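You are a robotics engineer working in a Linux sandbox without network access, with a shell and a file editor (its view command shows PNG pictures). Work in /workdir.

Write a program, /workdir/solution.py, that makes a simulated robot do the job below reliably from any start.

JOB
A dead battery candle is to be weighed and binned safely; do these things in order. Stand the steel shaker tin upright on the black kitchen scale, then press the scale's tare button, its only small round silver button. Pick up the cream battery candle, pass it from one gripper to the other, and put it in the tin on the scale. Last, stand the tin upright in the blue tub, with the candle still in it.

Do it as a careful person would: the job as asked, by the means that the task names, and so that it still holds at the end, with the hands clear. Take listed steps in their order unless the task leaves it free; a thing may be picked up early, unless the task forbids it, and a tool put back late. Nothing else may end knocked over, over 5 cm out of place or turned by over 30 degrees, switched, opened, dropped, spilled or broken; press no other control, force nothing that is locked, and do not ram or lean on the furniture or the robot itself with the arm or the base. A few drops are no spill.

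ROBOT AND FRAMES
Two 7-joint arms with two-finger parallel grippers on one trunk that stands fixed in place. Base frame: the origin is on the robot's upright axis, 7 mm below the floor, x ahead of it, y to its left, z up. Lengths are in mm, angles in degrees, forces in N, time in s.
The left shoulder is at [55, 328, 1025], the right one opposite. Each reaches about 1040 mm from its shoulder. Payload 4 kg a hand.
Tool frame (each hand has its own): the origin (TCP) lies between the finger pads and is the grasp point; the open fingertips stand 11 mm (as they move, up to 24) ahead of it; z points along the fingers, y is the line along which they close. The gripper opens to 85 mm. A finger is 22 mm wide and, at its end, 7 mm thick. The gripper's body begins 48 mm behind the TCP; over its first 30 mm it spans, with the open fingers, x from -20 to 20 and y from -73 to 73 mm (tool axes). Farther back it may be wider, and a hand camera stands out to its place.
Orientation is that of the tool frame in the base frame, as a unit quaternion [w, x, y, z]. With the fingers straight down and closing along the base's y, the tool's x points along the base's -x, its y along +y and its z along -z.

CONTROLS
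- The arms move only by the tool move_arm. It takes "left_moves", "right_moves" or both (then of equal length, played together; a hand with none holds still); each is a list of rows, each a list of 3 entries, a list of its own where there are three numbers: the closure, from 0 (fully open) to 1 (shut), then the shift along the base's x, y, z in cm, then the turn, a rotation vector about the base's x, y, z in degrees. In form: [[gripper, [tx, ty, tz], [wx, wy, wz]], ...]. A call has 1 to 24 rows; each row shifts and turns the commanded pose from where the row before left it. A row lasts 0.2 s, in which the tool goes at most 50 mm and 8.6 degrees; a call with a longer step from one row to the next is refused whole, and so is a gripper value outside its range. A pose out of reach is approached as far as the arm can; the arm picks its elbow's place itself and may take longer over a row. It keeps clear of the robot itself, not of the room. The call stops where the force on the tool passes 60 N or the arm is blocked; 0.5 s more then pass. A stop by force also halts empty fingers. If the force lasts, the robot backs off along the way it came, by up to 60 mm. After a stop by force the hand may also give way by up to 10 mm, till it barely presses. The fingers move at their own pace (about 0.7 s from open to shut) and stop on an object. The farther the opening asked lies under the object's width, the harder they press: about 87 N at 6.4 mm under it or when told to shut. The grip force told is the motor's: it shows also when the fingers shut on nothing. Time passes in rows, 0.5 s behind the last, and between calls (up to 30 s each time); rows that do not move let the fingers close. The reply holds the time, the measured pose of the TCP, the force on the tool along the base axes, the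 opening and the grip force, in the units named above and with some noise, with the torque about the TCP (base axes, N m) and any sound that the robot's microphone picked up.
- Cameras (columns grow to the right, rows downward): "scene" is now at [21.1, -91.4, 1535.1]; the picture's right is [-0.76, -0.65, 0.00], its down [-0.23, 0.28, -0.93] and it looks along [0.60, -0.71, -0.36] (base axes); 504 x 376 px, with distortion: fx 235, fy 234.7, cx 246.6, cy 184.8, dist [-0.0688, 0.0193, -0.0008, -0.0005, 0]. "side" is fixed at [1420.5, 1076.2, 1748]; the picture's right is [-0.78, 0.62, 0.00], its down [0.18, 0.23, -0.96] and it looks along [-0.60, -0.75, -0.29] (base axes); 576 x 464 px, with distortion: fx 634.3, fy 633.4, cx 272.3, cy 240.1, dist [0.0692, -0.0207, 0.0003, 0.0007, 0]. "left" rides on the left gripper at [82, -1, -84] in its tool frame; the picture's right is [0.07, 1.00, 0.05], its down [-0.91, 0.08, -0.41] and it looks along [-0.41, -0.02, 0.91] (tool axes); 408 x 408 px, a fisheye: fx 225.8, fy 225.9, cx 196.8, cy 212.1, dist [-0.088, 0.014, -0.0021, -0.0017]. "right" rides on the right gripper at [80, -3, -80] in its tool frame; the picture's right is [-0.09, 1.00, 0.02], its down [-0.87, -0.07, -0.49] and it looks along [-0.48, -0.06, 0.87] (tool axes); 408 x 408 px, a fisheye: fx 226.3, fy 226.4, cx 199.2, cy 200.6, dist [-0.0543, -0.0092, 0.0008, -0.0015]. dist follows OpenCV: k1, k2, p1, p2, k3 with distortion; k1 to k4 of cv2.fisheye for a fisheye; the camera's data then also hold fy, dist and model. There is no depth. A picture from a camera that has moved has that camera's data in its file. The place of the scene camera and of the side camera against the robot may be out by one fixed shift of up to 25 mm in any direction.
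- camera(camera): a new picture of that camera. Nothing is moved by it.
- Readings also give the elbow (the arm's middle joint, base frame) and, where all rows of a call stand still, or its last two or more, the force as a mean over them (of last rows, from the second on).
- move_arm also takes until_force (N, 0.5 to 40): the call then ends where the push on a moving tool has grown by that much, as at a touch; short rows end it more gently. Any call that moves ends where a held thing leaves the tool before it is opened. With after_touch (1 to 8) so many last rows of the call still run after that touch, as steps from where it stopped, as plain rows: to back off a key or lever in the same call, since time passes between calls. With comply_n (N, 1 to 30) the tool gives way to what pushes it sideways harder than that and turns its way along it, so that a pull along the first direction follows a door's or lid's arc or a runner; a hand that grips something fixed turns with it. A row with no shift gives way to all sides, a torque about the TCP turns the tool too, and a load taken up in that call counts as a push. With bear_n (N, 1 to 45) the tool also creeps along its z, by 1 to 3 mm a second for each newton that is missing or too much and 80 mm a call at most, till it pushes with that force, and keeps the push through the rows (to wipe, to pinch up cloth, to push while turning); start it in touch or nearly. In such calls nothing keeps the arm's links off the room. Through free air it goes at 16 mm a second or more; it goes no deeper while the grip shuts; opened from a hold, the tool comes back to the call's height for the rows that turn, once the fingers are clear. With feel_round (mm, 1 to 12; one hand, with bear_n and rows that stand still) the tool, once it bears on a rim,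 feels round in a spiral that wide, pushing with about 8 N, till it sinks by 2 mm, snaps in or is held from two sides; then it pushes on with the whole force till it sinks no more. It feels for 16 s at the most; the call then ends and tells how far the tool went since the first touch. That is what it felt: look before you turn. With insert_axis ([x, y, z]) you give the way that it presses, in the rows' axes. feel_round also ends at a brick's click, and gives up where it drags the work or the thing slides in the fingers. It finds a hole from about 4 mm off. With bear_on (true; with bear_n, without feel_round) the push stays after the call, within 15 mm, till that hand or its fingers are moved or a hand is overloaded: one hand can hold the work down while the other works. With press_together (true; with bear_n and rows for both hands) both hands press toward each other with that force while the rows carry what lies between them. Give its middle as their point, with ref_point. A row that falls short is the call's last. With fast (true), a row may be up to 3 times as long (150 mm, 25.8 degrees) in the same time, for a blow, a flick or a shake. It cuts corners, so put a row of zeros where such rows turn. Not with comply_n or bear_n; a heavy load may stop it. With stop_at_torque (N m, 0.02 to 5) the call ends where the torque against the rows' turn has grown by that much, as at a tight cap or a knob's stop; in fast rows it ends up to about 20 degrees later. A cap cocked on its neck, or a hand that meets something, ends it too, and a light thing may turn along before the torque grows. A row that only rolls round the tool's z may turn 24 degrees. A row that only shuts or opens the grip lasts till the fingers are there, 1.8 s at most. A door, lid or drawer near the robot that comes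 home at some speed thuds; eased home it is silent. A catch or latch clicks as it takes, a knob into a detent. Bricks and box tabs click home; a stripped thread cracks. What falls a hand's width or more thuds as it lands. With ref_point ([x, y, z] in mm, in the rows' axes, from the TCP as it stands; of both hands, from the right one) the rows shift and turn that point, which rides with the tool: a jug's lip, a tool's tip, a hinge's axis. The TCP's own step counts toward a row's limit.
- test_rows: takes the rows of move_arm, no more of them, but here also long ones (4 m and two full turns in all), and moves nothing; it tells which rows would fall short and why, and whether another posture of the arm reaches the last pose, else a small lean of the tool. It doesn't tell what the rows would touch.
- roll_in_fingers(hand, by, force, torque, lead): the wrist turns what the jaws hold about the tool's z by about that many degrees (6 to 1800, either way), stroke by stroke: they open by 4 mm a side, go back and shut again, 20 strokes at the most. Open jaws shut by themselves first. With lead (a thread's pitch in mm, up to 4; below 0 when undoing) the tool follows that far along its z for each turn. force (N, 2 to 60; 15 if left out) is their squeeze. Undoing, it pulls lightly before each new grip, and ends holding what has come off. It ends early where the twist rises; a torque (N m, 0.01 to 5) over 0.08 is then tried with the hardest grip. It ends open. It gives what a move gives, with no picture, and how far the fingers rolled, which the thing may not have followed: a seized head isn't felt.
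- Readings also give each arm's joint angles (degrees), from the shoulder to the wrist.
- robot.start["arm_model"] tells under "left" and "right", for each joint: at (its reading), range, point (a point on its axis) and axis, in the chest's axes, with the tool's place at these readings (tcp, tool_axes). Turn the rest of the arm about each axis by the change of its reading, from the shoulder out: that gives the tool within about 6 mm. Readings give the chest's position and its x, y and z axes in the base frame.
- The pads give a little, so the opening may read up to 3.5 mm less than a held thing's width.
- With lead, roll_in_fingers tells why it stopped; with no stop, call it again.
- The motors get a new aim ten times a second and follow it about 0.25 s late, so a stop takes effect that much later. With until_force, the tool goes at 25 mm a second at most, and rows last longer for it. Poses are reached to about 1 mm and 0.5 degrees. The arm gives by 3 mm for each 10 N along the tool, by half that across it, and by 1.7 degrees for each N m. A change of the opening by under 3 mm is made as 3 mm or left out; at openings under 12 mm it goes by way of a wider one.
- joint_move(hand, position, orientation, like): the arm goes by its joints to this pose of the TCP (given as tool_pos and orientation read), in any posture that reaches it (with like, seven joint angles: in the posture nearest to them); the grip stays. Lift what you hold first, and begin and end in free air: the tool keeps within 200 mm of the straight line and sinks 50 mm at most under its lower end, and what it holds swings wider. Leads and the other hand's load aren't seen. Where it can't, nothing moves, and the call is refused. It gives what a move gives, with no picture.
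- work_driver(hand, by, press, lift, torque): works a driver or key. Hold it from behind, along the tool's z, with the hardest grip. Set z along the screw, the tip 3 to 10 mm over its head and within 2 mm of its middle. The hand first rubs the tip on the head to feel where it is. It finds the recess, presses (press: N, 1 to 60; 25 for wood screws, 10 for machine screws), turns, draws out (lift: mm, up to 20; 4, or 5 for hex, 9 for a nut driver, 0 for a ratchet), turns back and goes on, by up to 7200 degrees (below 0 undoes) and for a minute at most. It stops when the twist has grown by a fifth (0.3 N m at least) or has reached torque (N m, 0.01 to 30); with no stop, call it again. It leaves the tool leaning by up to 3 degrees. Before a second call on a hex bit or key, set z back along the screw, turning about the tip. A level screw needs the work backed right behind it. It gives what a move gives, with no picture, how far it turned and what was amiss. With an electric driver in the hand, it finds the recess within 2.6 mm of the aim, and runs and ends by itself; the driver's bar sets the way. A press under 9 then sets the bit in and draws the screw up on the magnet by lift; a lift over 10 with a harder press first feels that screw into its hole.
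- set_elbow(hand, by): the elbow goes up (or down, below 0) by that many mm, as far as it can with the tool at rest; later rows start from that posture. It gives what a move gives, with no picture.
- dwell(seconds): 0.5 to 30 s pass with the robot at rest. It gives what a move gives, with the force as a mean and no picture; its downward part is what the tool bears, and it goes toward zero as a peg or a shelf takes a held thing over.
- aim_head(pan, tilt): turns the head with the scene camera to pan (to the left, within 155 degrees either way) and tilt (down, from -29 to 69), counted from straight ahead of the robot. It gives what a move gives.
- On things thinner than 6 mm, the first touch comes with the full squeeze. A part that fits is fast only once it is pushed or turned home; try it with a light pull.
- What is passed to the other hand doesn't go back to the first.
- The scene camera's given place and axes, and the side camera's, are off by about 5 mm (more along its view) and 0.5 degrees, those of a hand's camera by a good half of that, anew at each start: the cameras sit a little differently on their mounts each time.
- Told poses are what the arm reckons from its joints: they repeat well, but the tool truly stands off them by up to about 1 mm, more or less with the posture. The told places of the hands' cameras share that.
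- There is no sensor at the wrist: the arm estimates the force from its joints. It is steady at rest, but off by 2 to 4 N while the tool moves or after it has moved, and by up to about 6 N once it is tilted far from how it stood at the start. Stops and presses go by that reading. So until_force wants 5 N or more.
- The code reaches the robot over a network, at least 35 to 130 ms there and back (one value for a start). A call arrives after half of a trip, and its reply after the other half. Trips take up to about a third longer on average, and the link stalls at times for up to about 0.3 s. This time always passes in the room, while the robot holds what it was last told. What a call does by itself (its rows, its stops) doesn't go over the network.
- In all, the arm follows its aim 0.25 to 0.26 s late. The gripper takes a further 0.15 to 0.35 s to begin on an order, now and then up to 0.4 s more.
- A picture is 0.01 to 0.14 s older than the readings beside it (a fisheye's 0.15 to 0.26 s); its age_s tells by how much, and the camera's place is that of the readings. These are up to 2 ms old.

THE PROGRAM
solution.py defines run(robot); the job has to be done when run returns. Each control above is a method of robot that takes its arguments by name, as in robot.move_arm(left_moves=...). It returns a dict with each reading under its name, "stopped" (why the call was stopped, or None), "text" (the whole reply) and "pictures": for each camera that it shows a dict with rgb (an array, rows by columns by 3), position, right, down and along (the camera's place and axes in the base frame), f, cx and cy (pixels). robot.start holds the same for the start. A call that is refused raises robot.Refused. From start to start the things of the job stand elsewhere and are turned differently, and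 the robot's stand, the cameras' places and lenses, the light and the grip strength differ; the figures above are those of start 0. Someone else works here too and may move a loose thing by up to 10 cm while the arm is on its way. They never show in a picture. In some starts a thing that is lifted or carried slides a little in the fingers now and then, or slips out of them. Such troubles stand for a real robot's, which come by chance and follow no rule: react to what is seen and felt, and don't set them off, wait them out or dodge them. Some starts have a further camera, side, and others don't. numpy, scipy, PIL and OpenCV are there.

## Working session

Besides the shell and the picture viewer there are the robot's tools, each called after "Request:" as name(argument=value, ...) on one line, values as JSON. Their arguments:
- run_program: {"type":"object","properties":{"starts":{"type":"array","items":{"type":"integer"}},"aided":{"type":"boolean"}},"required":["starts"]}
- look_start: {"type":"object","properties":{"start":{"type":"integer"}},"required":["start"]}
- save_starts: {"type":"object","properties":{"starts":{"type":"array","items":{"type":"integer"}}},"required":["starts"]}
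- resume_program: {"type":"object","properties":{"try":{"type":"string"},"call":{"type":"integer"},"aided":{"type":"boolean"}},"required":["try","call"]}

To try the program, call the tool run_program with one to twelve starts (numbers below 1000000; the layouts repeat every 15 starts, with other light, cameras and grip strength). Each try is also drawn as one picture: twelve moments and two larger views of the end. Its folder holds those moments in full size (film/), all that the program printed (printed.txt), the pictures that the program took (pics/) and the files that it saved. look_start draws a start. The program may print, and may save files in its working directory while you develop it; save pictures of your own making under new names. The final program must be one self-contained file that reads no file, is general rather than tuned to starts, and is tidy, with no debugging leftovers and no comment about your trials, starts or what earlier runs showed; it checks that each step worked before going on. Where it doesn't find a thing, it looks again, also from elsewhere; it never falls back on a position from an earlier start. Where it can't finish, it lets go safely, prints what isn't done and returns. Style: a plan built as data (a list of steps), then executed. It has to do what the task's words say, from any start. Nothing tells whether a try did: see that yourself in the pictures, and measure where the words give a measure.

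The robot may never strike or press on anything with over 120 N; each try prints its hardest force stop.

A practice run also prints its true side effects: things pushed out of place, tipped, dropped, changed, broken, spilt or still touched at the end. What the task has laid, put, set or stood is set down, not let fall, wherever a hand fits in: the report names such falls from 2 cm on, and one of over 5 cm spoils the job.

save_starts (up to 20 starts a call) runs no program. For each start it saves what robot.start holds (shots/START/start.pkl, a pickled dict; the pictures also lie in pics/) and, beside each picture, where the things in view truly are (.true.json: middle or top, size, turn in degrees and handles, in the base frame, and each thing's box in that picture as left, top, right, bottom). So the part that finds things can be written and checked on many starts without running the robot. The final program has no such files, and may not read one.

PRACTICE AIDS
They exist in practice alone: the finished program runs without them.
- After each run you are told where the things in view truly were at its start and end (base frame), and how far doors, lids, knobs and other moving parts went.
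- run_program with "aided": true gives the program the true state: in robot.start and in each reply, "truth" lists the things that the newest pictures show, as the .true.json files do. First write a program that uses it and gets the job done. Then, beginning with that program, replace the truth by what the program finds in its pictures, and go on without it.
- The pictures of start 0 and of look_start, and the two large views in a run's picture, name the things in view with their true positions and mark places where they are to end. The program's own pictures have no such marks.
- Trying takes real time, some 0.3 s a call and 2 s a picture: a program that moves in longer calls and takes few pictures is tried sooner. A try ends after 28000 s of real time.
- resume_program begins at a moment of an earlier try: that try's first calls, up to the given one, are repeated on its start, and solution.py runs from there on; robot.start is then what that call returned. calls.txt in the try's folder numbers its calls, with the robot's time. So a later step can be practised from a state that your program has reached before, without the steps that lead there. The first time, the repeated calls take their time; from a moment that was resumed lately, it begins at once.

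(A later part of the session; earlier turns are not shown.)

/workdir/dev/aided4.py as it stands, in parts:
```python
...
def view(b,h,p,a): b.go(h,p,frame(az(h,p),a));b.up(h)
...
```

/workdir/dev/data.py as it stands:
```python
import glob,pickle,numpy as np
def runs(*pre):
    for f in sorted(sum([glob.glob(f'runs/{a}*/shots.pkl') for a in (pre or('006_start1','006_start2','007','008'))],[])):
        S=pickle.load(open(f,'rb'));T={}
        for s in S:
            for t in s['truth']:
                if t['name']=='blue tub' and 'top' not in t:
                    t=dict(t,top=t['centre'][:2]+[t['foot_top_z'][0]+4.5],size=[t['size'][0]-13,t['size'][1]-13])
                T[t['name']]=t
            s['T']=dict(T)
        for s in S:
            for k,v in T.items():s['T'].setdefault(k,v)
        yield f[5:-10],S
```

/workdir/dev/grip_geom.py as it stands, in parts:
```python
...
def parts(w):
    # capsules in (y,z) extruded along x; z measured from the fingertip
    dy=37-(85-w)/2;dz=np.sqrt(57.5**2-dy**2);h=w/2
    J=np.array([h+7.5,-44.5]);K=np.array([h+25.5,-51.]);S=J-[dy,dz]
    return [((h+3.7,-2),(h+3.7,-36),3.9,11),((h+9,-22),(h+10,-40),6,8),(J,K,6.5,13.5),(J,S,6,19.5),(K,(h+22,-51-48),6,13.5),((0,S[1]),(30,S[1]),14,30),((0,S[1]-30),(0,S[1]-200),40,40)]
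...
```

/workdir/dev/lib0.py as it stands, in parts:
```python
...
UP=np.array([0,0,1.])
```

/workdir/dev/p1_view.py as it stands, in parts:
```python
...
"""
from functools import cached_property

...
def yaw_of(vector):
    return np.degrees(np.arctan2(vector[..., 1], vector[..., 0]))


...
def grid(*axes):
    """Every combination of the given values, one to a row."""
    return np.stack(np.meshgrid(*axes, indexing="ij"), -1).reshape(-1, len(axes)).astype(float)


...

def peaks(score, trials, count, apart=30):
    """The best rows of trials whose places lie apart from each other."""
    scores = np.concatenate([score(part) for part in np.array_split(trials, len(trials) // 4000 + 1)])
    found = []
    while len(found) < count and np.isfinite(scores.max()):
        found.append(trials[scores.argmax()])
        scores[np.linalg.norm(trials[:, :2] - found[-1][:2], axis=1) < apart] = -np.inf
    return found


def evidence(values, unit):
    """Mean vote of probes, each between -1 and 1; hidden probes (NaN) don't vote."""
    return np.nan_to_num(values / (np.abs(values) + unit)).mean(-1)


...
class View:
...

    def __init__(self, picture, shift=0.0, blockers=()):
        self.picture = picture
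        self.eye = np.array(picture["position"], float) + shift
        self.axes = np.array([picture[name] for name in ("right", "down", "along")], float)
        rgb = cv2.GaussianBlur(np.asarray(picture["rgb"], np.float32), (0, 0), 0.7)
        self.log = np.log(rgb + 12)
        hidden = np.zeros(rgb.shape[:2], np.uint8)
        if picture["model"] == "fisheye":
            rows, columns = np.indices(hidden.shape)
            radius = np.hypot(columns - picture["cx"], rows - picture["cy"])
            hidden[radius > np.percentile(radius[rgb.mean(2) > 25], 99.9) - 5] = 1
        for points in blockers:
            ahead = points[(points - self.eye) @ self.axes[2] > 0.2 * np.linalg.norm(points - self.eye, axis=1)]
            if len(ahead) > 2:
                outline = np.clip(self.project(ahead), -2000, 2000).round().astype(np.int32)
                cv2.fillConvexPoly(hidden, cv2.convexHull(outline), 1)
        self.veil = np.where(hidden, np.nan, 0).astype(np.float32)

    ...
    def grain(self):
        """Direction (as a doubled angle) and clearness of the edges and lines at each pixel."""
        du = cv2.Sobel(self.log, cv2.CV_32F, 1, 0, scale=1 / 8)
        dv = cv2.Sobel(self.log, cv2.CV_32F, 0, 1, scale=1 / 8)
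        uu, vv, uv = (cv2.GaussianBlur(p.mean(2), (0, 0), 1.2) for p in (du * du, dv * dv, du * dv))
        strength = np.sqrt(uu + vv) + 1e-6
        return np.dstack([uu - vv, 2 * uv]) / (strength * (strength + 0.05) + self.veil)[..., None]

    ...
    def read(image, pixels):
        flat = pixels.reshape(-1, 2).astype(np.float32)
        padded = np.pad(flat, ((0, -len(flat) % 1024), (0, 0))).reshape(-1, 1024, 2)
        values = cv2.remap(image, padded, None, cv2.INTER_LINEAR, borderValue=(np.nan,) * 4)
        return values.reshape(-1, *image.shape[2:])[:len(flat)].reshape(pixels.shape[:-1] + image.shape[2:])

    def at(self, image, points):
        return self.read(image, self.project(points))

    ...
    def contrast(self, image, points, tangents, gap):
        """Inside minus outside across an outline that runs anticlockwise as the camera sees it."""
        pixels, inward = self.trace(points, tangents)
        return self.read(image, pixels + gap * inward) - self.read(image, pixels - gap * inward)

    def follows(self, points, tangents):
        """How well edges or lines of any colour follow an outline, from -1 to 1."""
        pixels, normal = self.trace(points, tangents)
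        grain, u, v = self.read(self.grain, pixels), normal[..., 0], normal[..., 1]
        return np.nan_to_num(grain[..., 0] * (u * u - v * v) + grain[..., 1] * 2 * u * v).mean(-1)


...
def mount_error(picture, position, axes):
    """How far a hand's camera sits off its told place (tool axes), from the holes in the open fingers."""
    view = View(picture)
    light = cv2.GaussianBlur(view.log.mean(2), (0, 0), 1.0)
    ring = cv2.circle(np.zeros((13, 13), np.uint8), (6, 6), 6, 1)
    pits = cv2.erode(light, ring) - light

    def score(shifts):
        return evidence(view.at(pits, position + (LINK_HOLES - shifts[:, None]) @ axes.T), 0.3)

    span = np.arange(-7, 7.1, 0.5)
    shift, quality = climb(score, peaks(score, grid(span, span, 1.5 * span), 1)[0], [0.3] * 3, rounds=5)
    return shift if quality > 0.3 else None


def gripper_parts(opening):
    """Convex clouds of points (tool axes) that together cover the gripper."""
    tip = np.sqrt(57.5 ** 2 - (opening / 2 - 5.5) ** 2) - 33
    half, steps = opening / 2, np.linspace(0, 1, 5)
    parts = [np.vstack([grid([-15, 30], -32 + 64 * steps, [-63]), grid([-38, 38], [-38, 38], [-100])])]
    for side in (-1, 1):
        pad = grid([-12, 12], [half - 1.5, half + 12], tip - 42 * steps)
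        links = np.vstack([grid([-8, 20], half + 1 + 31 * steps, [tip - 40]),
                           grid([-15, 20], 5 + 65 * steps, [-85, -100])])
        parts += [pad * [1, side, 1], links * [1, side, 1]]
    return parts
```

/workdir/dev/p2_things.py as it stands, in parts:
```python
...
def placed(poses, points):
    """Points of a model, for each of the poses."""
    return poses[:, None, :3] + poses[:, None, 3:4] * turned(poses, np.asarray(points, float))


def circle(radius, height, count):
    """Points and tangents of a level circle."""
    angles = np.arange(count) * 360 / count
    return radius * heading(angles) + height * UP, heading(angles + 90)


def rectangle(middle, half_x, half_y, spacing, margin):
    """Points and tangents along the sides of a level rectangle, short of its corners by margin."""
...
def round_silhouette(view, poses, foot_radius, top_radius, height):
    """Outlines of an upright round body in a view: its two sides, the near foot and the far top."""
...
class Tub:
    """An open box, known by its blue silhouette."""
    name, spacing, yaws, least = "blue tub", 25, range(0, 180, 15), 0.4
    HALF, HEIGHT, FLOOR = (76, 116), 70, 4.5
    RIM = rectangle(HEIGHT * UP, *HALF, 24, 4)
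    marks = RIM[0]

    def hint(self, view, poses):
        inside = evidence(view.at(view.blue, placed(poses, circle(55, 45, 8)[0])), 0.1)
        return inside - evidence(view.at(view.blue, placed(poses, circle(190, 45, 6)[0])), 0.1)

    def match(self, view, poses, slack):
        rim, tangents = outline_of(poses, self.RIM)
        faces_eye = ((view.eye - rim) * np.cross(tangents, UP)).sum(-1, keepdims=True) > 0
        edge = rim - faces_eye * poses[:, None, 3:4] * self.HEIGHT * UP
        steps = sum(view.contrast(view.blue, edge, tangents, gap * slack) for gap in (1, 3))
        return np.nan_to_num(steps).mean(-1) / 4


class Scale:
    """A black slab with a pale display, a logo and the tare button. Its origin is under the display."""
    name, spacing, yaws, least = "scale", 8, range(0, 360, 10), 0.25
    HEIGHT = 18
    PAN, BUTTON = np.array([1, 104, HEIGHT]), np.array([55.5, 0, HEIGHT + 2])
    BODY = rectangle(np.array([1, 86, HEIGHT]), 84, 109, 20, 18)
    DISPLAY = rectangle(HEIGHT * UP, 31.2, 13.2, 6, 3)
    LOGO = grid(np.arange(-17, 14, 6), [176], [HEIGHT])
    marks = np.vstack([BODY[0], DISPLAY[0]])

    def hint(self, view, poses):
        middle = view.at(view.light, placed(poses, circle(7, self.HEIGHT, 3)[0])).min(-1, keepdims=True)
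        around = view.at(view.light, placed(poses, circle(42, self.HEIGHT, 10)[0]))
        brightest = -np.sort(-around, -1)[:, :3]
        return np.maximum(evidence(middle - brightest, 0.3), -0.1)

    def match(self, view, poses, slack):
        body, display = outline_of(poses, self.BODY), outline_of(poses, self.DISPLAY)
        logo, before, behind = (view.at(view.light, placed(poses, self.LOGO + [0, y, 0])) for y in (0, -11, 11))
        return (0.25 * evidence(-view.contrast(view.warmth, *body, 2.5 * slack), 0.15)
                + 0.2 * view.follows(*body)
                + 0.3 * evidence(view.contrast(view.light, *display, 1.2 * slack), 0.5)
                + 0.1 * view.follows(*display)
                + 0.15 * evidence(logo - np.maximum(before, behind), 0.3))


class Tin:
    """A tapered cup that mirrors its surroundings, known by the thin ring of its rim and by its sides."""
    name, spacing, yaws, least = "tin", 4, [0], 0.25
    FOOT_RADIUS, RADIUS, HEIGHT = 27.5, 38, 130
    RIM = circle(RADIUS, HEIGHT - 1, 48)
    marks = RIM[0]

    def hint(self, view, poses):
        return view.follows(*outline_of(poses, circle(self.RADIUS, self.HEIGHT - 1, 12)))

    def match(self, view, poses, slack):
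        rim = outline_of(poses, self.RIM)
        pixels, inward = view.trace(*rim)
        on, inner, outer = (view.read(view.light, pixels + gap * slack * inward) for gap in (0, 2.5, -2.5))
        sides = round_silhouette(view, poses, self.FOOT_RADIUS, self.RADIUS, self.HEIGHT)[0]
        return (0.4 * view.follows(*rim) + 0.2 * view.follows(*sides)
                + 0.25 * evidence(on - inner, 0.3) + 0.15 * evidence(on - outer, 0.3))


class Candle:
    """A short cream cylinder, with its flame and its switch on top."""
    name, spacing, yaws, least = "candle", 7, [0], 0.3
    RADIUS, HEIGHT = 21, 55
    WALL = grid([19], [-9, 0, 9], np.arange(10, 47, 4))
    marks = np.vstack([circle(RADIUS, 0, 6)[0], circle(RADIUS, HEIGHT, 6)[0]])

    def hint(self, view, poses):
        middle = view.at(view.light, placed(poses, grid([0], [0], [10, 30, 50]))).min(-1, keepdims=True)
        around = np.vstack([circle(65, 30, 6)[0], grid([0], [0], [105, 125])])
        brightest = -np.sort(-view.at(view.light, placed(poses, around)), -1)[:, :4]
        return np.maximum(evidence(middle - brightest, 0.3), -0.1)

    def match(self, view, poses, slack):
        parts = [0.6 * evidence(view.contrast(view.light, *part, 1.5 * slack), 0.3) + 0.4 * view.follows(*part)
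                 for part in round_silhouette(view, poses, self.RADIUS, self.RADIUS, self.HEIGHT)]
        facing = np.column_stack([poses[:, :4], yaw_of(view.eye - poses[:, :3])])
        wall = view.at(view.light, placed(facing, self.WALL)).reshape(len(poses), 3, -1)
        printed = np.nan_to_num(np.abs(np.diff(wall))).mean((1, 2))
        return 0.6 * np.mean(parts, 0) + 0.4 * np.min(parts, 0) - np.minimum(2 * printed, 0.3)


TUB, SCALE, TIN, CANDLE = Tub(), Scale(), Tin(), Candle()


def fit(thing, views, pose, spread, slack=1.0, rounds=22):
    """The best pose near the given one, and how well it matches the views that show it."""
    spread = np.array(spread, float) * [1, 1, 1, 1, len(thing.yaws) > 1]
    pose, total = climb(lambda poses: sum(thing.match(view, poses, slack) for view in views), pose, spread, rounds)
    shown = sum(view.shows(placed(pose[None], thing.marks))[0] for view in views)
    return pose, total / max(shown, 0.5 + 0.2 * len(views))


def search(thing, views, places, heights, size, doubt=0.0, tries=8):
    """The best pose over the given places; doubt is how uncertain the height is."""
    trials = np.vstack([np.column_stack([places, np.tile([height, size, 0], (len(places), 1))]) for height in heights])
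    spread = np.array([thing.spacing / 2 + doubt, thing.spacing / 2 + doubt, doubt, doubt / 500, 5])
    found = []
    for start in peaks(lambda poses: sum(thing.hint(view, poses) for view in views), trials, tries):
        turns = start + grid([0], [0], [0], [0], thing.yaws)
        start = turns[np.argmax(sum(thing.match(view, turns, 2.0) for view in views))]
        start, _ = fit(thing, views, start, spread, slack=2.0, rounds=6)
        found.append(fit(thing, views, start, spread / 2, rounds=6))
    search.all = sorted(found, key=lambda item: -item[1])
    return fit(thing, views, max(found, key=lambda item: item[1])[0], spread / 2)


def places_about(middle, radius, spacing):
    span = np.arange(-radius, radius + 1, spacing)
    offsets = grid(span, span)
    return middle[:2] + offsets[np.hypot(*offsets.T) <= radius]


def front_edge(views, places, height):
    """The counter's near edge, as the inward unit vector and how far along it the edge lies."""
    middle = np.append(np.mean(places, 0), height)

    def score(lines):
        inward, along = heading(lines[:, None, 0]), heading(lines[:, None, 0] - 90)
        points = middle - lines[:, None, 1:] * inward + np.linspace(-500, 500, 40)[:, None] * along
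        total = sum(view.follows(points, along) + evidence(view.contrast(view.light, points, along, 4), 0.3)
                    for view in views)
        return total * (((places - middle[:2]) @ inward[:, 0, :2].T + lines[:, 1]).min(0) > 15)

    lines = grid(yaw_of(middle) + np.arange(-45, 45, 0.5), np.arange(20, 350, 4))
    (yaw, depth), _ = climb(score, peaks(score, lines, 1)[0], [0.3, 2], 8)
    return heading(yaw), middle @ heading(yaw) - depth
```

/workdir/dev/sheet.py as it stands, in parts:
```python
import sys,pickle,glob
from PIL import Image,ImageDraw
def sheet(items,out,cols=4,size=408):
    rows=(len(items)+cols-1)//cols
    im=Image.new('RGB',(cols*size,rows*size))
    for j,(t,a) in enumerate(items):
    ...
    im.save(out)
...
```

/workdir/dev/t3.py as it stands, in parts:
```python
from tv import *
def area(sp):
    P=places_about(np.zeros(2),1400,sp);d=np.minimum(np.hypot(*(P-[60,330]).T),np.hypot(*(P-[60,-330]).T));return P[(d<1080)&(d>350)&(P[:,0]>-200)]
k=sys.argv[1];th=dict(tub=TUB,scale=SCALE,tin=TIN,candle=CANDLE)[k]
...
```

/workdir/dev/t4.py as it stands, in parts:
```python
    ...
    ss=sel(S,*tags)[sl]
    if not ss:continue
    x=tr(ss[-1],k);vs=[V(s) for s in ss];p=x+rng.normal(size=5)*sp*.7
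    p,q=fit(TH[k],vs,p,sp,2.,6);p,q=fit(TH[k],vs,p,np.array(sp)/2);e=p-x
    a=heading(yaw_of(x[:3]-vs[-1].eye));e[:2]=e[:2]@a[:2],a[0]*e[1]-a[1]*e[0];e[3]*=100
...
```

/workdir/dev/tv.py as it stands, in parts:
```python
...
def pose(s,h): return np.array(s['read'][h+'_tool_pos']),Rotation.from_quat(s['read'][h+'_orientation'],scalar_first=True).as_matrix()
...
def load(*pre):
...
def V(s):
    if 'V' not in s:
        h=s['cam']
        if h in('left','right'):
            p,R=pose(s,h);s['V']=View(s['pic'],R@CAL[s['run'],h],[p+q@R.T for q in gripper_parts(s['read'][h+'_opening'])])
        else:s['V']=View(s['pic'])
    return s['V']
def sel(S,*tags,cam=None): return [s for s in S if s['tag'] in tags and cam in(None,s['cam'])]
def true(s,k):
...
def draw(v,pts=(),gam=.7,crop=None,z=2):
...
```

```bash
cd /workdir; export OMP_NUM_THREADS=1 OPENBLAS_NUM_THREADS=1; python - <<'E'
s=open('dev/p1_view.py').read()
a=s.index('def peaks');b=s.index('def evidence')
s=s[:a]+'''def ranked(score, trials):
    """The rows of trials, best first."""
    scores = np.concatenate([score(part) for part in np.array_split(trials, len(trials) // 2000 + 1)])
    return trials[np.argsort(-scores)]


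'''+s[b:]
s=s.replace("peaks(score, grid(span, span, 1.5 * span), 1)[0]","ranked(score, grid(span, span, 1.5 * span))[0]")
open('dev/p1_view.py','w').write(s)
s=open('dev/p2_things.py').read()
s=s.replace("peaks(score, lines, 1)[0]","ranked(score, lines)[0]")
a=s.index('def search');b=s.index('def places_about')
s=s[:a]+'''def search(thing, views, places, heights, size, doubt=0.0, guesses=()):
    """The best pose over the given places and heights, and its quality; doubt is how unsure the heights are."""
    trials = np.vstack([np.column_stack([places, np.tile([height, size, 0], (len(places), 1))]) for height in heights])
    trials = ranked(lambda poses: sum(thing.hint(view, poses) for view in views), trials)
    trials = (trials[:thing.shortlist, None] + grid([0], [0], [0], [0], thing.yaws)).reshape(-1, 5)
    trials = ranked(lambda poses: sum(thing.match(view, poses, 2.0) for view in views), trials)
    starts = list(guesses)
    while len(trials) and len(starts) < 5:
        starts.append(trials[0])
        trials = trials[np.linalg.norm(trials[:, :3] - trials[0, :3], axis=1) > 15]
    spread = np.array([thing.spacing / 2 + doubt, thing.spacing / 2 + doubt, doubt, 0, 5])
    starts = [fit(thing, views, start, spread, slack=2.0, rounds=5)[0] for start in starts]
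    found = [fit(thing, views, start, spread / 2, rounds=5) for start in starts]
    search.all = sorted(found, key=lambda item: -item[1])  #DEV
    return fit(thing, views, max(found, key=lambda item: item[1])[0], spread / 3, rounds=10)


'''+s[b:]
s=s.replace('name, spacing, yaws, least = "blue tub", 25, range(0, 180, 15), 0.4','name, spacing, yaws, shortlist, least = "blue tub", 20, range(0, 180, 15), 150, 0.4')
s=s.replace('name, spacing, yaws, least = "scale", 8, range(0, 360, 10), 0.25','name, spacing, yaws, shortlist, least = "scale", 8, range(0, 360, 10), 150, 0.33')
s=s.replace('name, spacing, yaws, least = "tin", 4, [0], 0.25','name, spacing, yaws, shortlist, least = "tin", 3, [0], 1500, 0.35')
s=s.replace('name, spacing, yaws, least = "candle", 7, [0], 0.3','name, spacing, yaws, shortlist, least = "candle", 5, [0], 1500, 0.42')
a=s.index("        return (0.25 * evidence(-view");b=s.index("class Tin")
s=s[:a]+'''        slab = 0.55 * evidence(-view.contrast(view.warmth, *body, 2.5 * slack), 0.15) + 0.45 * view.follows(*body)
        pane = 0.75 * evidence(view.contrast(view.light, *display, 1.2 * slack), 0.5) + 0.25 * view.follows(*display)
        return 0.3 * (slab + pane + np.minimum(slab, pane)) + 0.1 * evidence(logo - np.maximum(before, behind), 0.3)


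'''+s[b:]
a=s.index("        parts = [0.6 * evidence");b=s.index("TUB, SCALE, TIN")
s=s[:a]+'''        parts = [0.6 * evidence(view.contrast(view.light, *part, 1.5 * slack), 0.3) + 0.4 * view.follows(*part)
                 for part in round_silhouette(view, poses, self.RADIUS, self.RADIUS, self.HEIGHT)]
        eye = view.eye - poses[:, :3]
        wall = view.at(view.light, placed(np.column_stack([poses[:, :4], yaw_of(eye)]), self.WALL))
        lettering = np.nan_to_num(np.abs(np.diff(wall.reshape(len(poses), 3, -1)))).mean((1, 2))
        body = 0.6 * np.mean(parts, 0) + 0.4 * np.min(parts, 0) - np.minimum(2 * lettering, 0.3)
        from_side = np.clip(4 * np.hypot(eye[:, 0], eye[:, 1]) / np.abs(eye[:, 2]) - 1.2, 0, 1)
        return from_side * body + (1 - from_side) * parts[2]


'''+s[b:]
open('dev/p2_things.py','w').write(s)
s=open('dev/t3.py').read()
s=s.replace(",15,4)",",15)").replace(",0,12)",",0)").replace(",4,12)",",4)").replace("P=places_about(np.zeros(2),1400,sp)","P=places_about(np.zeros(2),1400,sp*1.4)")
open('dev/t3.py','w').write(s)
E
time ((python dev/t3.py scale; echo; python dev/t3.py scale 'button open'; echo;python dev/t3.py tub; echo;  python dev/t3.py candle 'candle around';echo) > /tmp/a & (python dev/t3.py candle; echo; python dev/t3.py tin 'carry';echo;python dev/t3.py tin 'tin around';echo; python dev/t3.py candle 'candle near2') > /tmp/b; wait); cat /tmp/a /tmp/b
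```

```text
1 e6 q0.54 o0.32 | 2 e4 q0.60 o0.35 | 0 e1 q0.50 o0.24 | 10 e6 q0.46 o0.26 | 3 e2 q0.54 o0.22 | 4 e6 q0.45 o0.28 | 5 e3 q0.43 o0.22 | 7 e5 q0.46 o0.27 | 8 e3 q0.53 o0.15 | 9 e3 q0.55 o0.28 | 11 e4 q0.45 o0.25 | 12 e5 q0.55 o0.31 | 13 e2 q0.46 o0.30 | 14 e3 q0.58 o0.35 | 16 e5 q0.44 o0.30 | 17 e3 q0.53 o0.31 | 21 e7 q0.54 o0.34 | 24 e6 q0.50 o0.26 | 
1 e4 q0.49 o0.25 | 2 e4 q0.52 o0.33 | 0 e4 q0.50 o0.33 | 10 e3 q0.46 o0.27 | 3 e619 q0.49 o0.48 | 4 e3 q0.50 o0.29 | 5 e5 q0.44 o0.23 | 7 e3 q0.51 o0.36 | 8 e5 q0.48 o0.25 | 9 e3 q0.52 o0.25 | 11 e5 q0.44 o0.33 | 12 e5 q0.43 o0.29 | 13 e2 q0.52 o0.29 | 14 e4 q0.51 o0.27 | 16 e3 q0.47 o0.31 | 17 e4 q0.47 o0.31 | 21 e4 q0.51 o0.24 | 24 e5 q0.48 o0.30 | 
1 e35 q0.53 o0.53 | 2 e9 q0.61  | 0 e13 q0.50  | 10 e27 q0.58  | 3 e16 q0.56  | 4 e24 q0.51  | 5 e22 q0.49  | 7 e21 q0.55  | 8 e8 q0.59  | 9 e36 q0.47 o0.46 | 11 e22 q0.69  | 12 e20 q0.68 o0.36 | 13 e45 q0.54 o0.55 | 14 e17 q0.67  | 16 e26 q0.59  | 17 e7 q0.56  | 21 e33 q0.51 o0.50 | 24 e23 q0.48  | 
1 e2 q0.56 o0.18 | 2 e274 q0.26 o0.26 | 0 e796 q0.27 o0.27 | 10 e288 q0.31 o0.31 | 3 e268 q0.20 o0.20 | 4 e2 q0.68 o0.26 | 5 e3 q0.31 o0.16 | 7 e3 q0.27 o0.20 | 8 e5 q0.24 o0.15 | 
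1 e5 q0.64  | 2 e4 q0.49 o0.36 | 0 e2 q0.55 o0.10 | 10 e4 q0.64 o0.26 | 3 e2 q0.56 o0.19 | 4 e2 q0.60 o0.27 | 5 e2 q0.49 o0.32 | 7 e3 q0.65 o0.27 | 8 e2 q0.59 o0.15 | 9 e3 q0.51 o0.11 | 11 e3 q0.62 o0.19 | 12 e7 q0.45 o0.12 | 13 e2 q0.66 o0.29 | 14 e5 q0.66 o0.36 | 16 e5 q0.55  | 17 e2 q0.55 o0.31 | 21 e2 q0.56 o0.22 | 24 e6 q0.57 o0.16 | 
1 e9 q0.64 o0.33 | 2 e7 q0.63 o0.24 | 0 e6 q0.60 o0.26 | 10 e8 q0.57 o0.30 | 3 e5 q0.63 o0.30 | 4 e5 q0.60 o0.31 | 5 e9 q0.56 o0.27 | 7 e6 q0.57 o0.34 | 8 e9 q0.60 o0.37 | 
1 e1201 q0.20 o0.19 | 2 e298 q0.30 o0.30 | 0 e447 q0.24 o0.24 | 10 e219 q0.47 o0.45 | 3 e1088 q0.22 o0.22 | 4 e262 q0.23 o0.23 | 5 e172 q0.29 o0.29 | 7 e537 q0.30 o0.30 | 8 e548 q0.21 o0.22 | 9 e609 q0.36 o0.35 | 11 e209 q0.42 o0.42 | 12 e183 q0.28 o0.28 | 13 e4 q0.52 o0.37 | 14 e5 q0.51 o0.19 | 16 e412 q0.17 o0.17 | 17 e216 q0.40 o0.38 | 21 e5 q0.56 o0.51 | 24 e699 q0.39 o0.39 | 
1 e3 q0.57 o0.10 | 2 e3 q0.59 o0.29 | 0 e2 q0.45 o0.30 | 10 e2 q0.59 o0.34 | 3 e3 q0.41 o0.28 | 4 e2 q0.60 o0.21 | 5 e4 q0.51 o0.16 | 7 e3 q0.60 o0.26 | 8 e11 q0.34 o0.24 | 9 e2 q0.51 o0.28 | 11 e3 q0.52 o0.21 | 12 e2 q0.51 o0.13 | 13 e2 q0.64 o0.22 | 14 e3 q0.51 o0.20 | 16 e3 q0.57 o0.11 | 17 e4 q0.35 o0.26 | 21 e3 q0.64 o0.25 | 24 e278 q0.24 o0.24 | Traceback (most recent call last):
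  File "/workdir/dev/t3.py", line 11, in <module>
    ss=sel(S,*(sys.argv[2:] or ['ready','sweep']));vs=[V(s) for s in ss if s['cam']!='scene' or k=='tub'];x=tr(ss[0],k);t=time.time()
                                                                                                               ~~^^^
IndexError: list index out of range
Traceback (most recent call last):
  File "/workdir/dev/t3.py", line 11, in <module>
    ss=sel(S,*(sys.argv[2:] or ['ready','sweep']));vs=[V(s) for s in ss if s['cam']!='scene' or k=='tub'];x=tr(ss[0],k);t=time.time()
                                                                                                               ~~^^^
IndexError: list index out of range

real	0m38.187s
user	1m11.203s
sys	0m1.259s
```

```bash
cd /workdir; export OMP_NUM_THREADS=1 OPENBLAS_NUM_THREADS=1; python - <<'E'
s=open('dev/p2_things.py').read()
s=s.replace("""        lettering = np.nan_to_num(np.abs(np.diff(wall.reshape(len(poses), 3, -1)))).mean((1, 2))
""","""        wall = np.nan_to_num(wall).reshape(len(poses), 3, -1)
        bright = np.minimum(np.maximum.accumulate(wall, 2), np.maximum.accumulate(wall[..., ::-1], 2)[..., ::-1])
        lettering = (bright - wall).mean((1, 2))
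""").replace("np.minimum(2 * lettering, 0.3)","np.minimum(3 * lettering, 0.3)")
open('dev/p2_things.py','w').write(s)
s=open('dev/t3.py').read()
s=s.replace(";vs=[V(s) for s in ss if","\n    if not ss:continue\n    vs=[V(s) for s in ss if")
open('dev/t3.py','w').write(s)
E
(python dev/t3.py candle 'candle side'; echo;  python dev/t3.py candle 'candle around';echo) > /tmp/a & (python dev/t3.py candle; echo; python dev/t3.py candle 'candle near2') > /tmp/b; wait; cat /tmp/a /tmp/b
cat > dev/t7.py <<'E'
from tv import *
it=[]
for n,S in load():
    for s in sel(S,'candle near2')+sel(S,'candle around'):
        x=true(s,'candle');v=V(s);p,q=fit(CANDLE,[v],x,[3,3,0,0,0])
        P=round_silhouette(v,p[None],21,21,55)
        if q<.53:it.append((n[9:]+' %.2f '%q+' '.join('%.2f/%.2f'%(evidence(v.contrast(v.light,*a,1.5),.3)[0],v.follows(*a)[0]) for a in P),draw(v,[a[0] for a in P],gam=1,crop=(x[:3]+UP*35,55),z=3)))
sheet(it[:12],'v/s.png',6,300)
E
python dev/t7.py
```

```text
1 e2 q0.70 o0.22 | 2 e3 q0.59 o0.40 | 0 e3 q0.67 o0.36 | 10 e3 q0.58 o0.36 | 3 e3 q0.58 o0.25 | 4 e2 q0.71 o0.33 | 5 e3 q0.68 o0.31 | 7 e2 q0.65 o0.25 | 8 e4 q0.65 o0.25 | 9 e5 q0.67 o0.23 | 11 e3 q0.66 o0.24 | 12 e4 q0.65 o0.34 | 13 e2 q0.70 o0.36 | 14 e3 q0.67 o0.39 | 16 e2 q0.64 o0.23 | 17 e5 q0.50 o0.43 | 21 e3 q0.69 o0.31 | 24 e4 q0.63 o0.21 | 
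1 e2 q0.64 o0.22 | 2 e267 q0.39 o0.38 | 0 e2 q0.35 o0.20 | 10 e286 q0.35 o0.35 | 3 e240 q0.27 o0.27 | 4 e2 q0.71 o0.31 | 5 e3 q0.35 o0.16 | 7 e3 q0.31 o0.22 | 8 e5 q0.30 o0.26 | 11 e4 q0.36 o0.31 | 12 e2 q0.54 o0.26 | 13 e2 q0.72 o0.42 | 14 e3 q0.48 o0.35 | 16 e2 q0.68 o0.28 | 17 e252 q0.37 o0.37 | 21 e2 q0.42 o0.37 | 
1 e5 q0.67 o0.27 | 2 e4 q0.54 o0.37 | 0 e2 q0.58 o0.09 | 10 e4 q0.66 o0.28 | 3 e2 q0.60 o0.23 | 4 e3 q0.66 o0.26 | 5 e2 q0.52 o0.35 | 7 e3 q0.70 o0.31 | 8 e2 q0.63 o0.17 | 9 e3 q0.55 o0.14 | 11 e3 q0.65 o0.22 | 12 e7 q0.49 o0.17 | 13 e3 q0.69 o0.35 | 14 e5 q0.71 o0.42 | 16 e4 q0.59 o0.29 | 17 e2 q0.59 o0.32 | 21 e2 q0.59  | 24 e6 q0.60 o0.16 | 
1 e3 q0.60 o0.20 | 2 e3 q0.63 o0.34 | 0 e3 q0.47 o0.28 | 10 e2 q0.63 o0.35 | 3 e4 q0.46 o0.37 | 4 e2 q0.64 o0.34 | 5 e4 q0.56 o0.18 | 7 e3 q0.64 o0.39 | 8 e11 q0.37 o0.27 | 9 e2 q0.50 o0.32 | 11 e3 q0.57 o0.31 | 12 e2 q0.56 o0.31 | 13 e2 q0.68 o0.37 | 14 e3 q0.57 o0.32 | 16 e3 q0.60 o0.22 | 17 e5 q0.39 o0.33 | 21 e3 q0.68 o0.31 | 24 e278 q0.29 o0.29 | 
```

View /workdir/v/s.png

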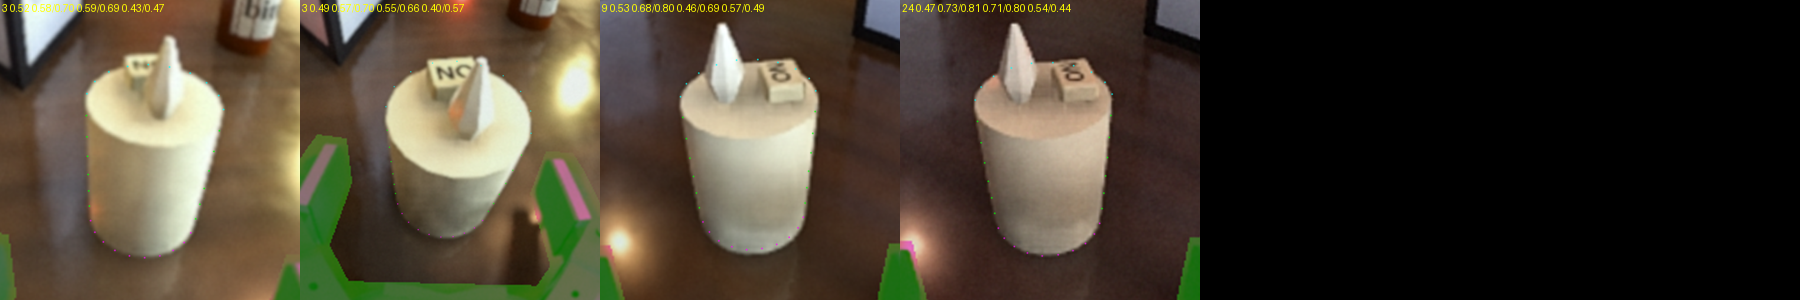

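```bash
cd /workdir; export OMP_NUM_THREADS=1 OPENBLAS_NUM_THREADS=1; python - <<'E'
s=open('dev/p1_view.py').read()
s=s.replace("def __init__(self, picture, shift=0.0, blockers=()):","def __init__(self, picture, shift=0.0, blockers=(), subject=None):")
s=s.replace("""        rgb = cv2.GaussianBlur(np.asarray(picture["rgb"], np.float32), (0, 0), 0.7)
""","""        # A near subject is judged more coarsely, so that the tolerance stays about a millimetre.
        self.coarse = 1.0 if subject is None else float(np.clip(250 / np.linalg.norm(subject - self.eye), 1, 2.2))
        rgb = cv2.GaussianBlur(np.asarray(picture["rgb"], np.float32), (0, 0), 0.7 * self.coarse)
""")
s=s.replace("scale=1 / 8","scale=self.coarse / 8").replace("(0, 0), 1.2) for p","(0, 0), 1.2 * self.coarse) for p")
s=s.replace("""        return self.read(image, pixels + gap * inward) - self.read(image, pixels - gap * inward)
""","""        step = gap * self.coarse * inward
        return self.read(image, pixels + step) - self.read(image, pixels - step)
""")
s=s.replace('''def gripper_parts(opening):
    """Convex clouds of points (tool axes) that together cover the gripper."""
    tip = np.sqrt(57.5 ** 2 - (opening / 2 - 5.5) ** 2) - 33
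    half, steps = opening / 2, np.linspace(0, 1, 5)
''','''def fingertip(opening):
    """How far the fingertips stand ahead of the TCP; they swing forward as they close."""
    return np.sqrt(57.5 ** 2 - (opening / 2 - 5.5) ** 2) - 33


def gripper_parts(opening):
    """Convex clouds of points (tool axes) that together cover the gripper."""
    tip, half, steps = fingertip(opening), opening / 2, np.linspace(0, 1, 5)
''')
s=s.replace("from functools import cached_property","from collections import namedtuple\nfrom functools import cached_property")
open('dev/p1_view.py','w').write(s)
s=open('dev/p2_things.py').read()
s=s.replace("""        on, inner, outer = (view.read(view.light, pixels + gap * slack * inward) for gap in (0, 2.5, -2.5))
""","""        step = 2.5 * slack * view.coarse * inward
        on, inner, outer = (view.read(view.light, pixels + side * step) for side in (0, 1, -1))
""")
s=s.replace("    RIM = rectangle(HEIGHT * UP, *HALF, 24, 4)\n    marks = RIM[0]\n","    RIM = rectangle(HEIGHT * UP, *HALF, 24, 4)\n    SEAT, SEAT_HALF = 4.5 * UP, (44, 84)\n    marks, focus = RIM[0], 40 * UP\n").replace("HALF, HEIGHT, FLOOR = (76, 116), 70, 4.5","HALF, HEIGHT = (76, 116), 70")
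s=s.replace("    PAN, BUTTON = np.array([1, 104, HEIGHT]), np.array([55.5, 0, HEIGHT + 2])\n","    BUTTON = np.array([55.5, 0, HEIGHT + 2])\n    SEAT, SEAT_HALF = np.array([1, 104, HEIGHT]), (44, 41)\n")
s=s.replace("    marks = np.vstack([BODY[0], DISPLAY[0]])\n","    marks, focus = np.vstack([BODY[0], DISPLAY[0]]), np.array([0, 40, HEIGHT])\n")
s=s.replace("48)\n    marks = RIM[0]\n","48)\n    marks, focus = RIM[0], 110 * UP\n")
s=s.replace("    marks = np.vstack([circle(RADIUS, 0, 6)[0], circle(RADIUS, HEIGHT, 6)[0]])\n","    marks, focus = np.vstack([circle(RADIUS, 0, 6)[0], circle(RADIUS, HEIGHT, 6)[0]]), 35 * UP\n")
s=s.replace('''def circle(radius''','''def spot(pose, point):
    """One point of a model at one pose."""
    return placed(pose[None], [point])[0, 0]


def circle(radius''')
open('dev/p2_things.py','w').write(s)
s=open('dev/tv.py').read()
s=s.replace("gripper_parts(s['read'][h+'_opening'])])","gripper_parts(s['read'][h+'_opening'])],true(s,'tin')[:3]+110*UP if s['tag'][:3] in('tin','car','aft') else true(s,'candle')[:3]+35*UP if s['tag'][:3] in('can','mee') else None)")
open('dev/tv.py','w').write(s)
E
(python dev/t3.py candle 'candle around';echo;python dev/t3.py candle 'candle near2';echo; python dev/t3.py tin 'tin around';echo) > /tmp/a & (python dev/t4.py tin candle | cut -c1-150) > /tmp/b; wait; cat /tmp/a /tmp/b
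```

```text
1 e2 q0.70 o0.38 | 2 e3 q0.55 o0.52 | 0 e3 q0.65 o0.33 | 10 e2 q0.64 o0.48 | 3 e3 q0.55 o0.35 | 4 e2 q0.78 o0.44 | 5 e2 q0.65 o0.25 | 7 e3 q0.63 o0.34 | 8 e4 q0.60 o0.30 | 11 e3 q0.64 o0.41 | 12 e2 q0.68 o0.32 | 13 e2 q0.77 o0.54 | 14 e3 q0.71 o0.42 | 16 e2 q0.74 o0.39 | 17 e4 q0.55 o0.50 | 21 e3 q0.65 o0.48 | 
1 e2 q0.67 o0.29 | 2 e3 q0.66 o0.38 | 0 e3 q0.62 o0.36 | 10 e2 q0.66 o0.37 | 3 e2 q0.57 o0.41 | 4 e2 q0.70 o0.43 | 5 e4 q0.64 o0.19 | 7 e3 q0.68 o0.45 | 8 e11 q0.48 o0.31 | 9 e2 q0.58 o0.40 | 11 e3 q0.65 o0.35 | 12 e2 q0.62 o0.30 | 13 e2 q0.72 o0.45 | 14 e3 q0.64 o0.39 | 16 e3 q0.66 o0.26 | 17 e4 q0.53 o0.40 | 21 e2 q0.69 o0.39 | 24 e3 q0.52 o0.39 | 
1 e1312 q0.26 o0.26 | 2 e304 q0.41 o0.41 | 0 e493 q0.33 o0.32 | 10 e3 q0.64 o0.52 | 3 e1214 q0.24 o0.23 | 4 e476 q0.30 o0.29 | 5 e171 q0.32 o0.32 | 7 e620 q0.37 o0.41 | 8 e427 q0.44 o0.44 | 9 e670 q0.36 o0.35 | 11 e3 q0.63 o0.49 | 12 e185 q0.36 o0.36 | 13 e3 q0.60 o0.47 | 14 e4 q0.58 o0.32 | 16 e3 q0.59 o0.17 | 17 e218 q0.44 o0.44 | 21 e4 q0.64 o0.62 | 24 e597 q0.34 o0.34 | 
tin ['tin side'] mean [ 1.4  1.   2.  -1.2] sd [2.9 1.8 4.5 1.6] max [9.3 4.9 9.3 4.5] 17 q 0.56(17) 0.62
tin ['tin side'] mean [ 0.8  1.6  2.1 -1.7] sd [2.3 2.1 4.3 1.8] max [4.  6.2 9.1 6.8] 12 q 0.17(7) 0.52
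tin ['tin near2'] mean [ 1.4  0.1 -0.  -0. ] sd [1.8 1.  0.  0. ] max [5.3 3.  0.  0. ] 16 q 0.60(14) 0.66
tin ['tin near2'] mean [ 1.6  0.4 -0.  -0. ] sd [1.7 1.1 0.  0. ] max [5.4 2.2 0.  0. ] 16 q 0.30(7) 0.59
tin ['tin near2'] mean [ 1.5  0.1 -0.2 -0. ] sd [2.6 1.  1.5 0. ] max [8.9 2.9 3.2 0. ] 11 q 0.61(14) 0.68
tin ['tin around'] mean [ 1.5 -0.2 -0.  -0. ] sd [0.9 0.9 0.  0. ] max [2.9 2.6 0.  0. ] 16 q 0.35(4) 0.63
tin ['tin lifted'] mean [ 2.1  0.1 -0.7 -0. ] sd [1.4 0.6 1.2 0. ] max [7.  1.5 4.4 0. ] 4 q 0.60(12) 0.68
tin ['tin over'] mean [ 3.   0.3 -1.7 -0. ] sd [2.7 0.9 2.7 0. ] max [8.8 1.6 9.9 0. ] 10 q 0.00(7) 0.55
tin ['carry'] mean [ 1.   0.2 -0.  -0. ] sd [1.4 0.6 0.  0. ] max [3.8 1.7 0.  0. ] 2 q 0.53(17) 0.59
tin ['after'] mean [ 0.9  0.7 -0.  -0. ] sd [1.5 1.6 0.  0. ] max [3.1 5.4 0.  0. ] 7 q 0.15(7) 0.58
tin ['tin left'] mean [ 2.4  0.3 -1.2 -0. ] sd [0.7 0.9 1.5 0. ] max [3.9 3.1 3.8 0. ] 14 q 0.60(14) 0.64
tin ['tin left'] mean [ 2.4  0.5 -1.2 -0. ] sd [0.7 0.8 2.1 0. ] max [3.3 1.6 5.7 0. ] 10 q 0.00(7) 0.63
candle ['candle side'] mean [ 1.6  1.  -1.6  2.9] sd [1.7 1.8 2.5 1.4] max [6.6 5.7 6.4 5.3] 24 q 0.55(17) 0.67
candle ['candle near2'] mean [ 0.9 -0.1 -0.  -0. ] sd [2.8 1.2 0.  0. ] max [7.6 4.1 0.  0. ] 8 q 0.54(24) 0.63
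candle ['candle near2'] mean [-0.6 -0.2  1.4 -0. ] sd [1.4 1.2 2.1 0. ] max [3.8 4.4 5.6 0. ] 13 q 0.54(24) 0.65
candle ['candle around'] mean [ 0.6 -0.1 -0.  -0. ] sd [1.5 0.7 0.  0. ] max [3.3 1.6 0.  0. ] 1 q 0.60(2) 0.69
candle ['candle meet'] mean [ 0.6 -0.2  0.5 -0. ] sd [6.1 1.  3.5 0. ] max [15.1  2.7  8.6  0. ] 1 q 0.21(10) 0.41
candle ['candle meet', 'meet near'] mean [-0.3  0.5  2.4 -0. ] sd [0.9 0.8 2.  0. ] max [1.9 2.5 8.  0. ] 5 q 0.47(13) 0.59
candle ['meet near'] mean [-1.1  0.8  3.3 -0. ] sd [3.2 0.8 3.1 0. ] max [12.7  2.3 12.   0. ] 13 q 0.52(13) 0.78
candle ['carry'] mean [ 5.2  0.5 -6.4 -0. ] sd [6.  0.9 9.  0. ] max [15.1  1.7 22.3  0. ] 8 q 0.35(21) 0.54
```

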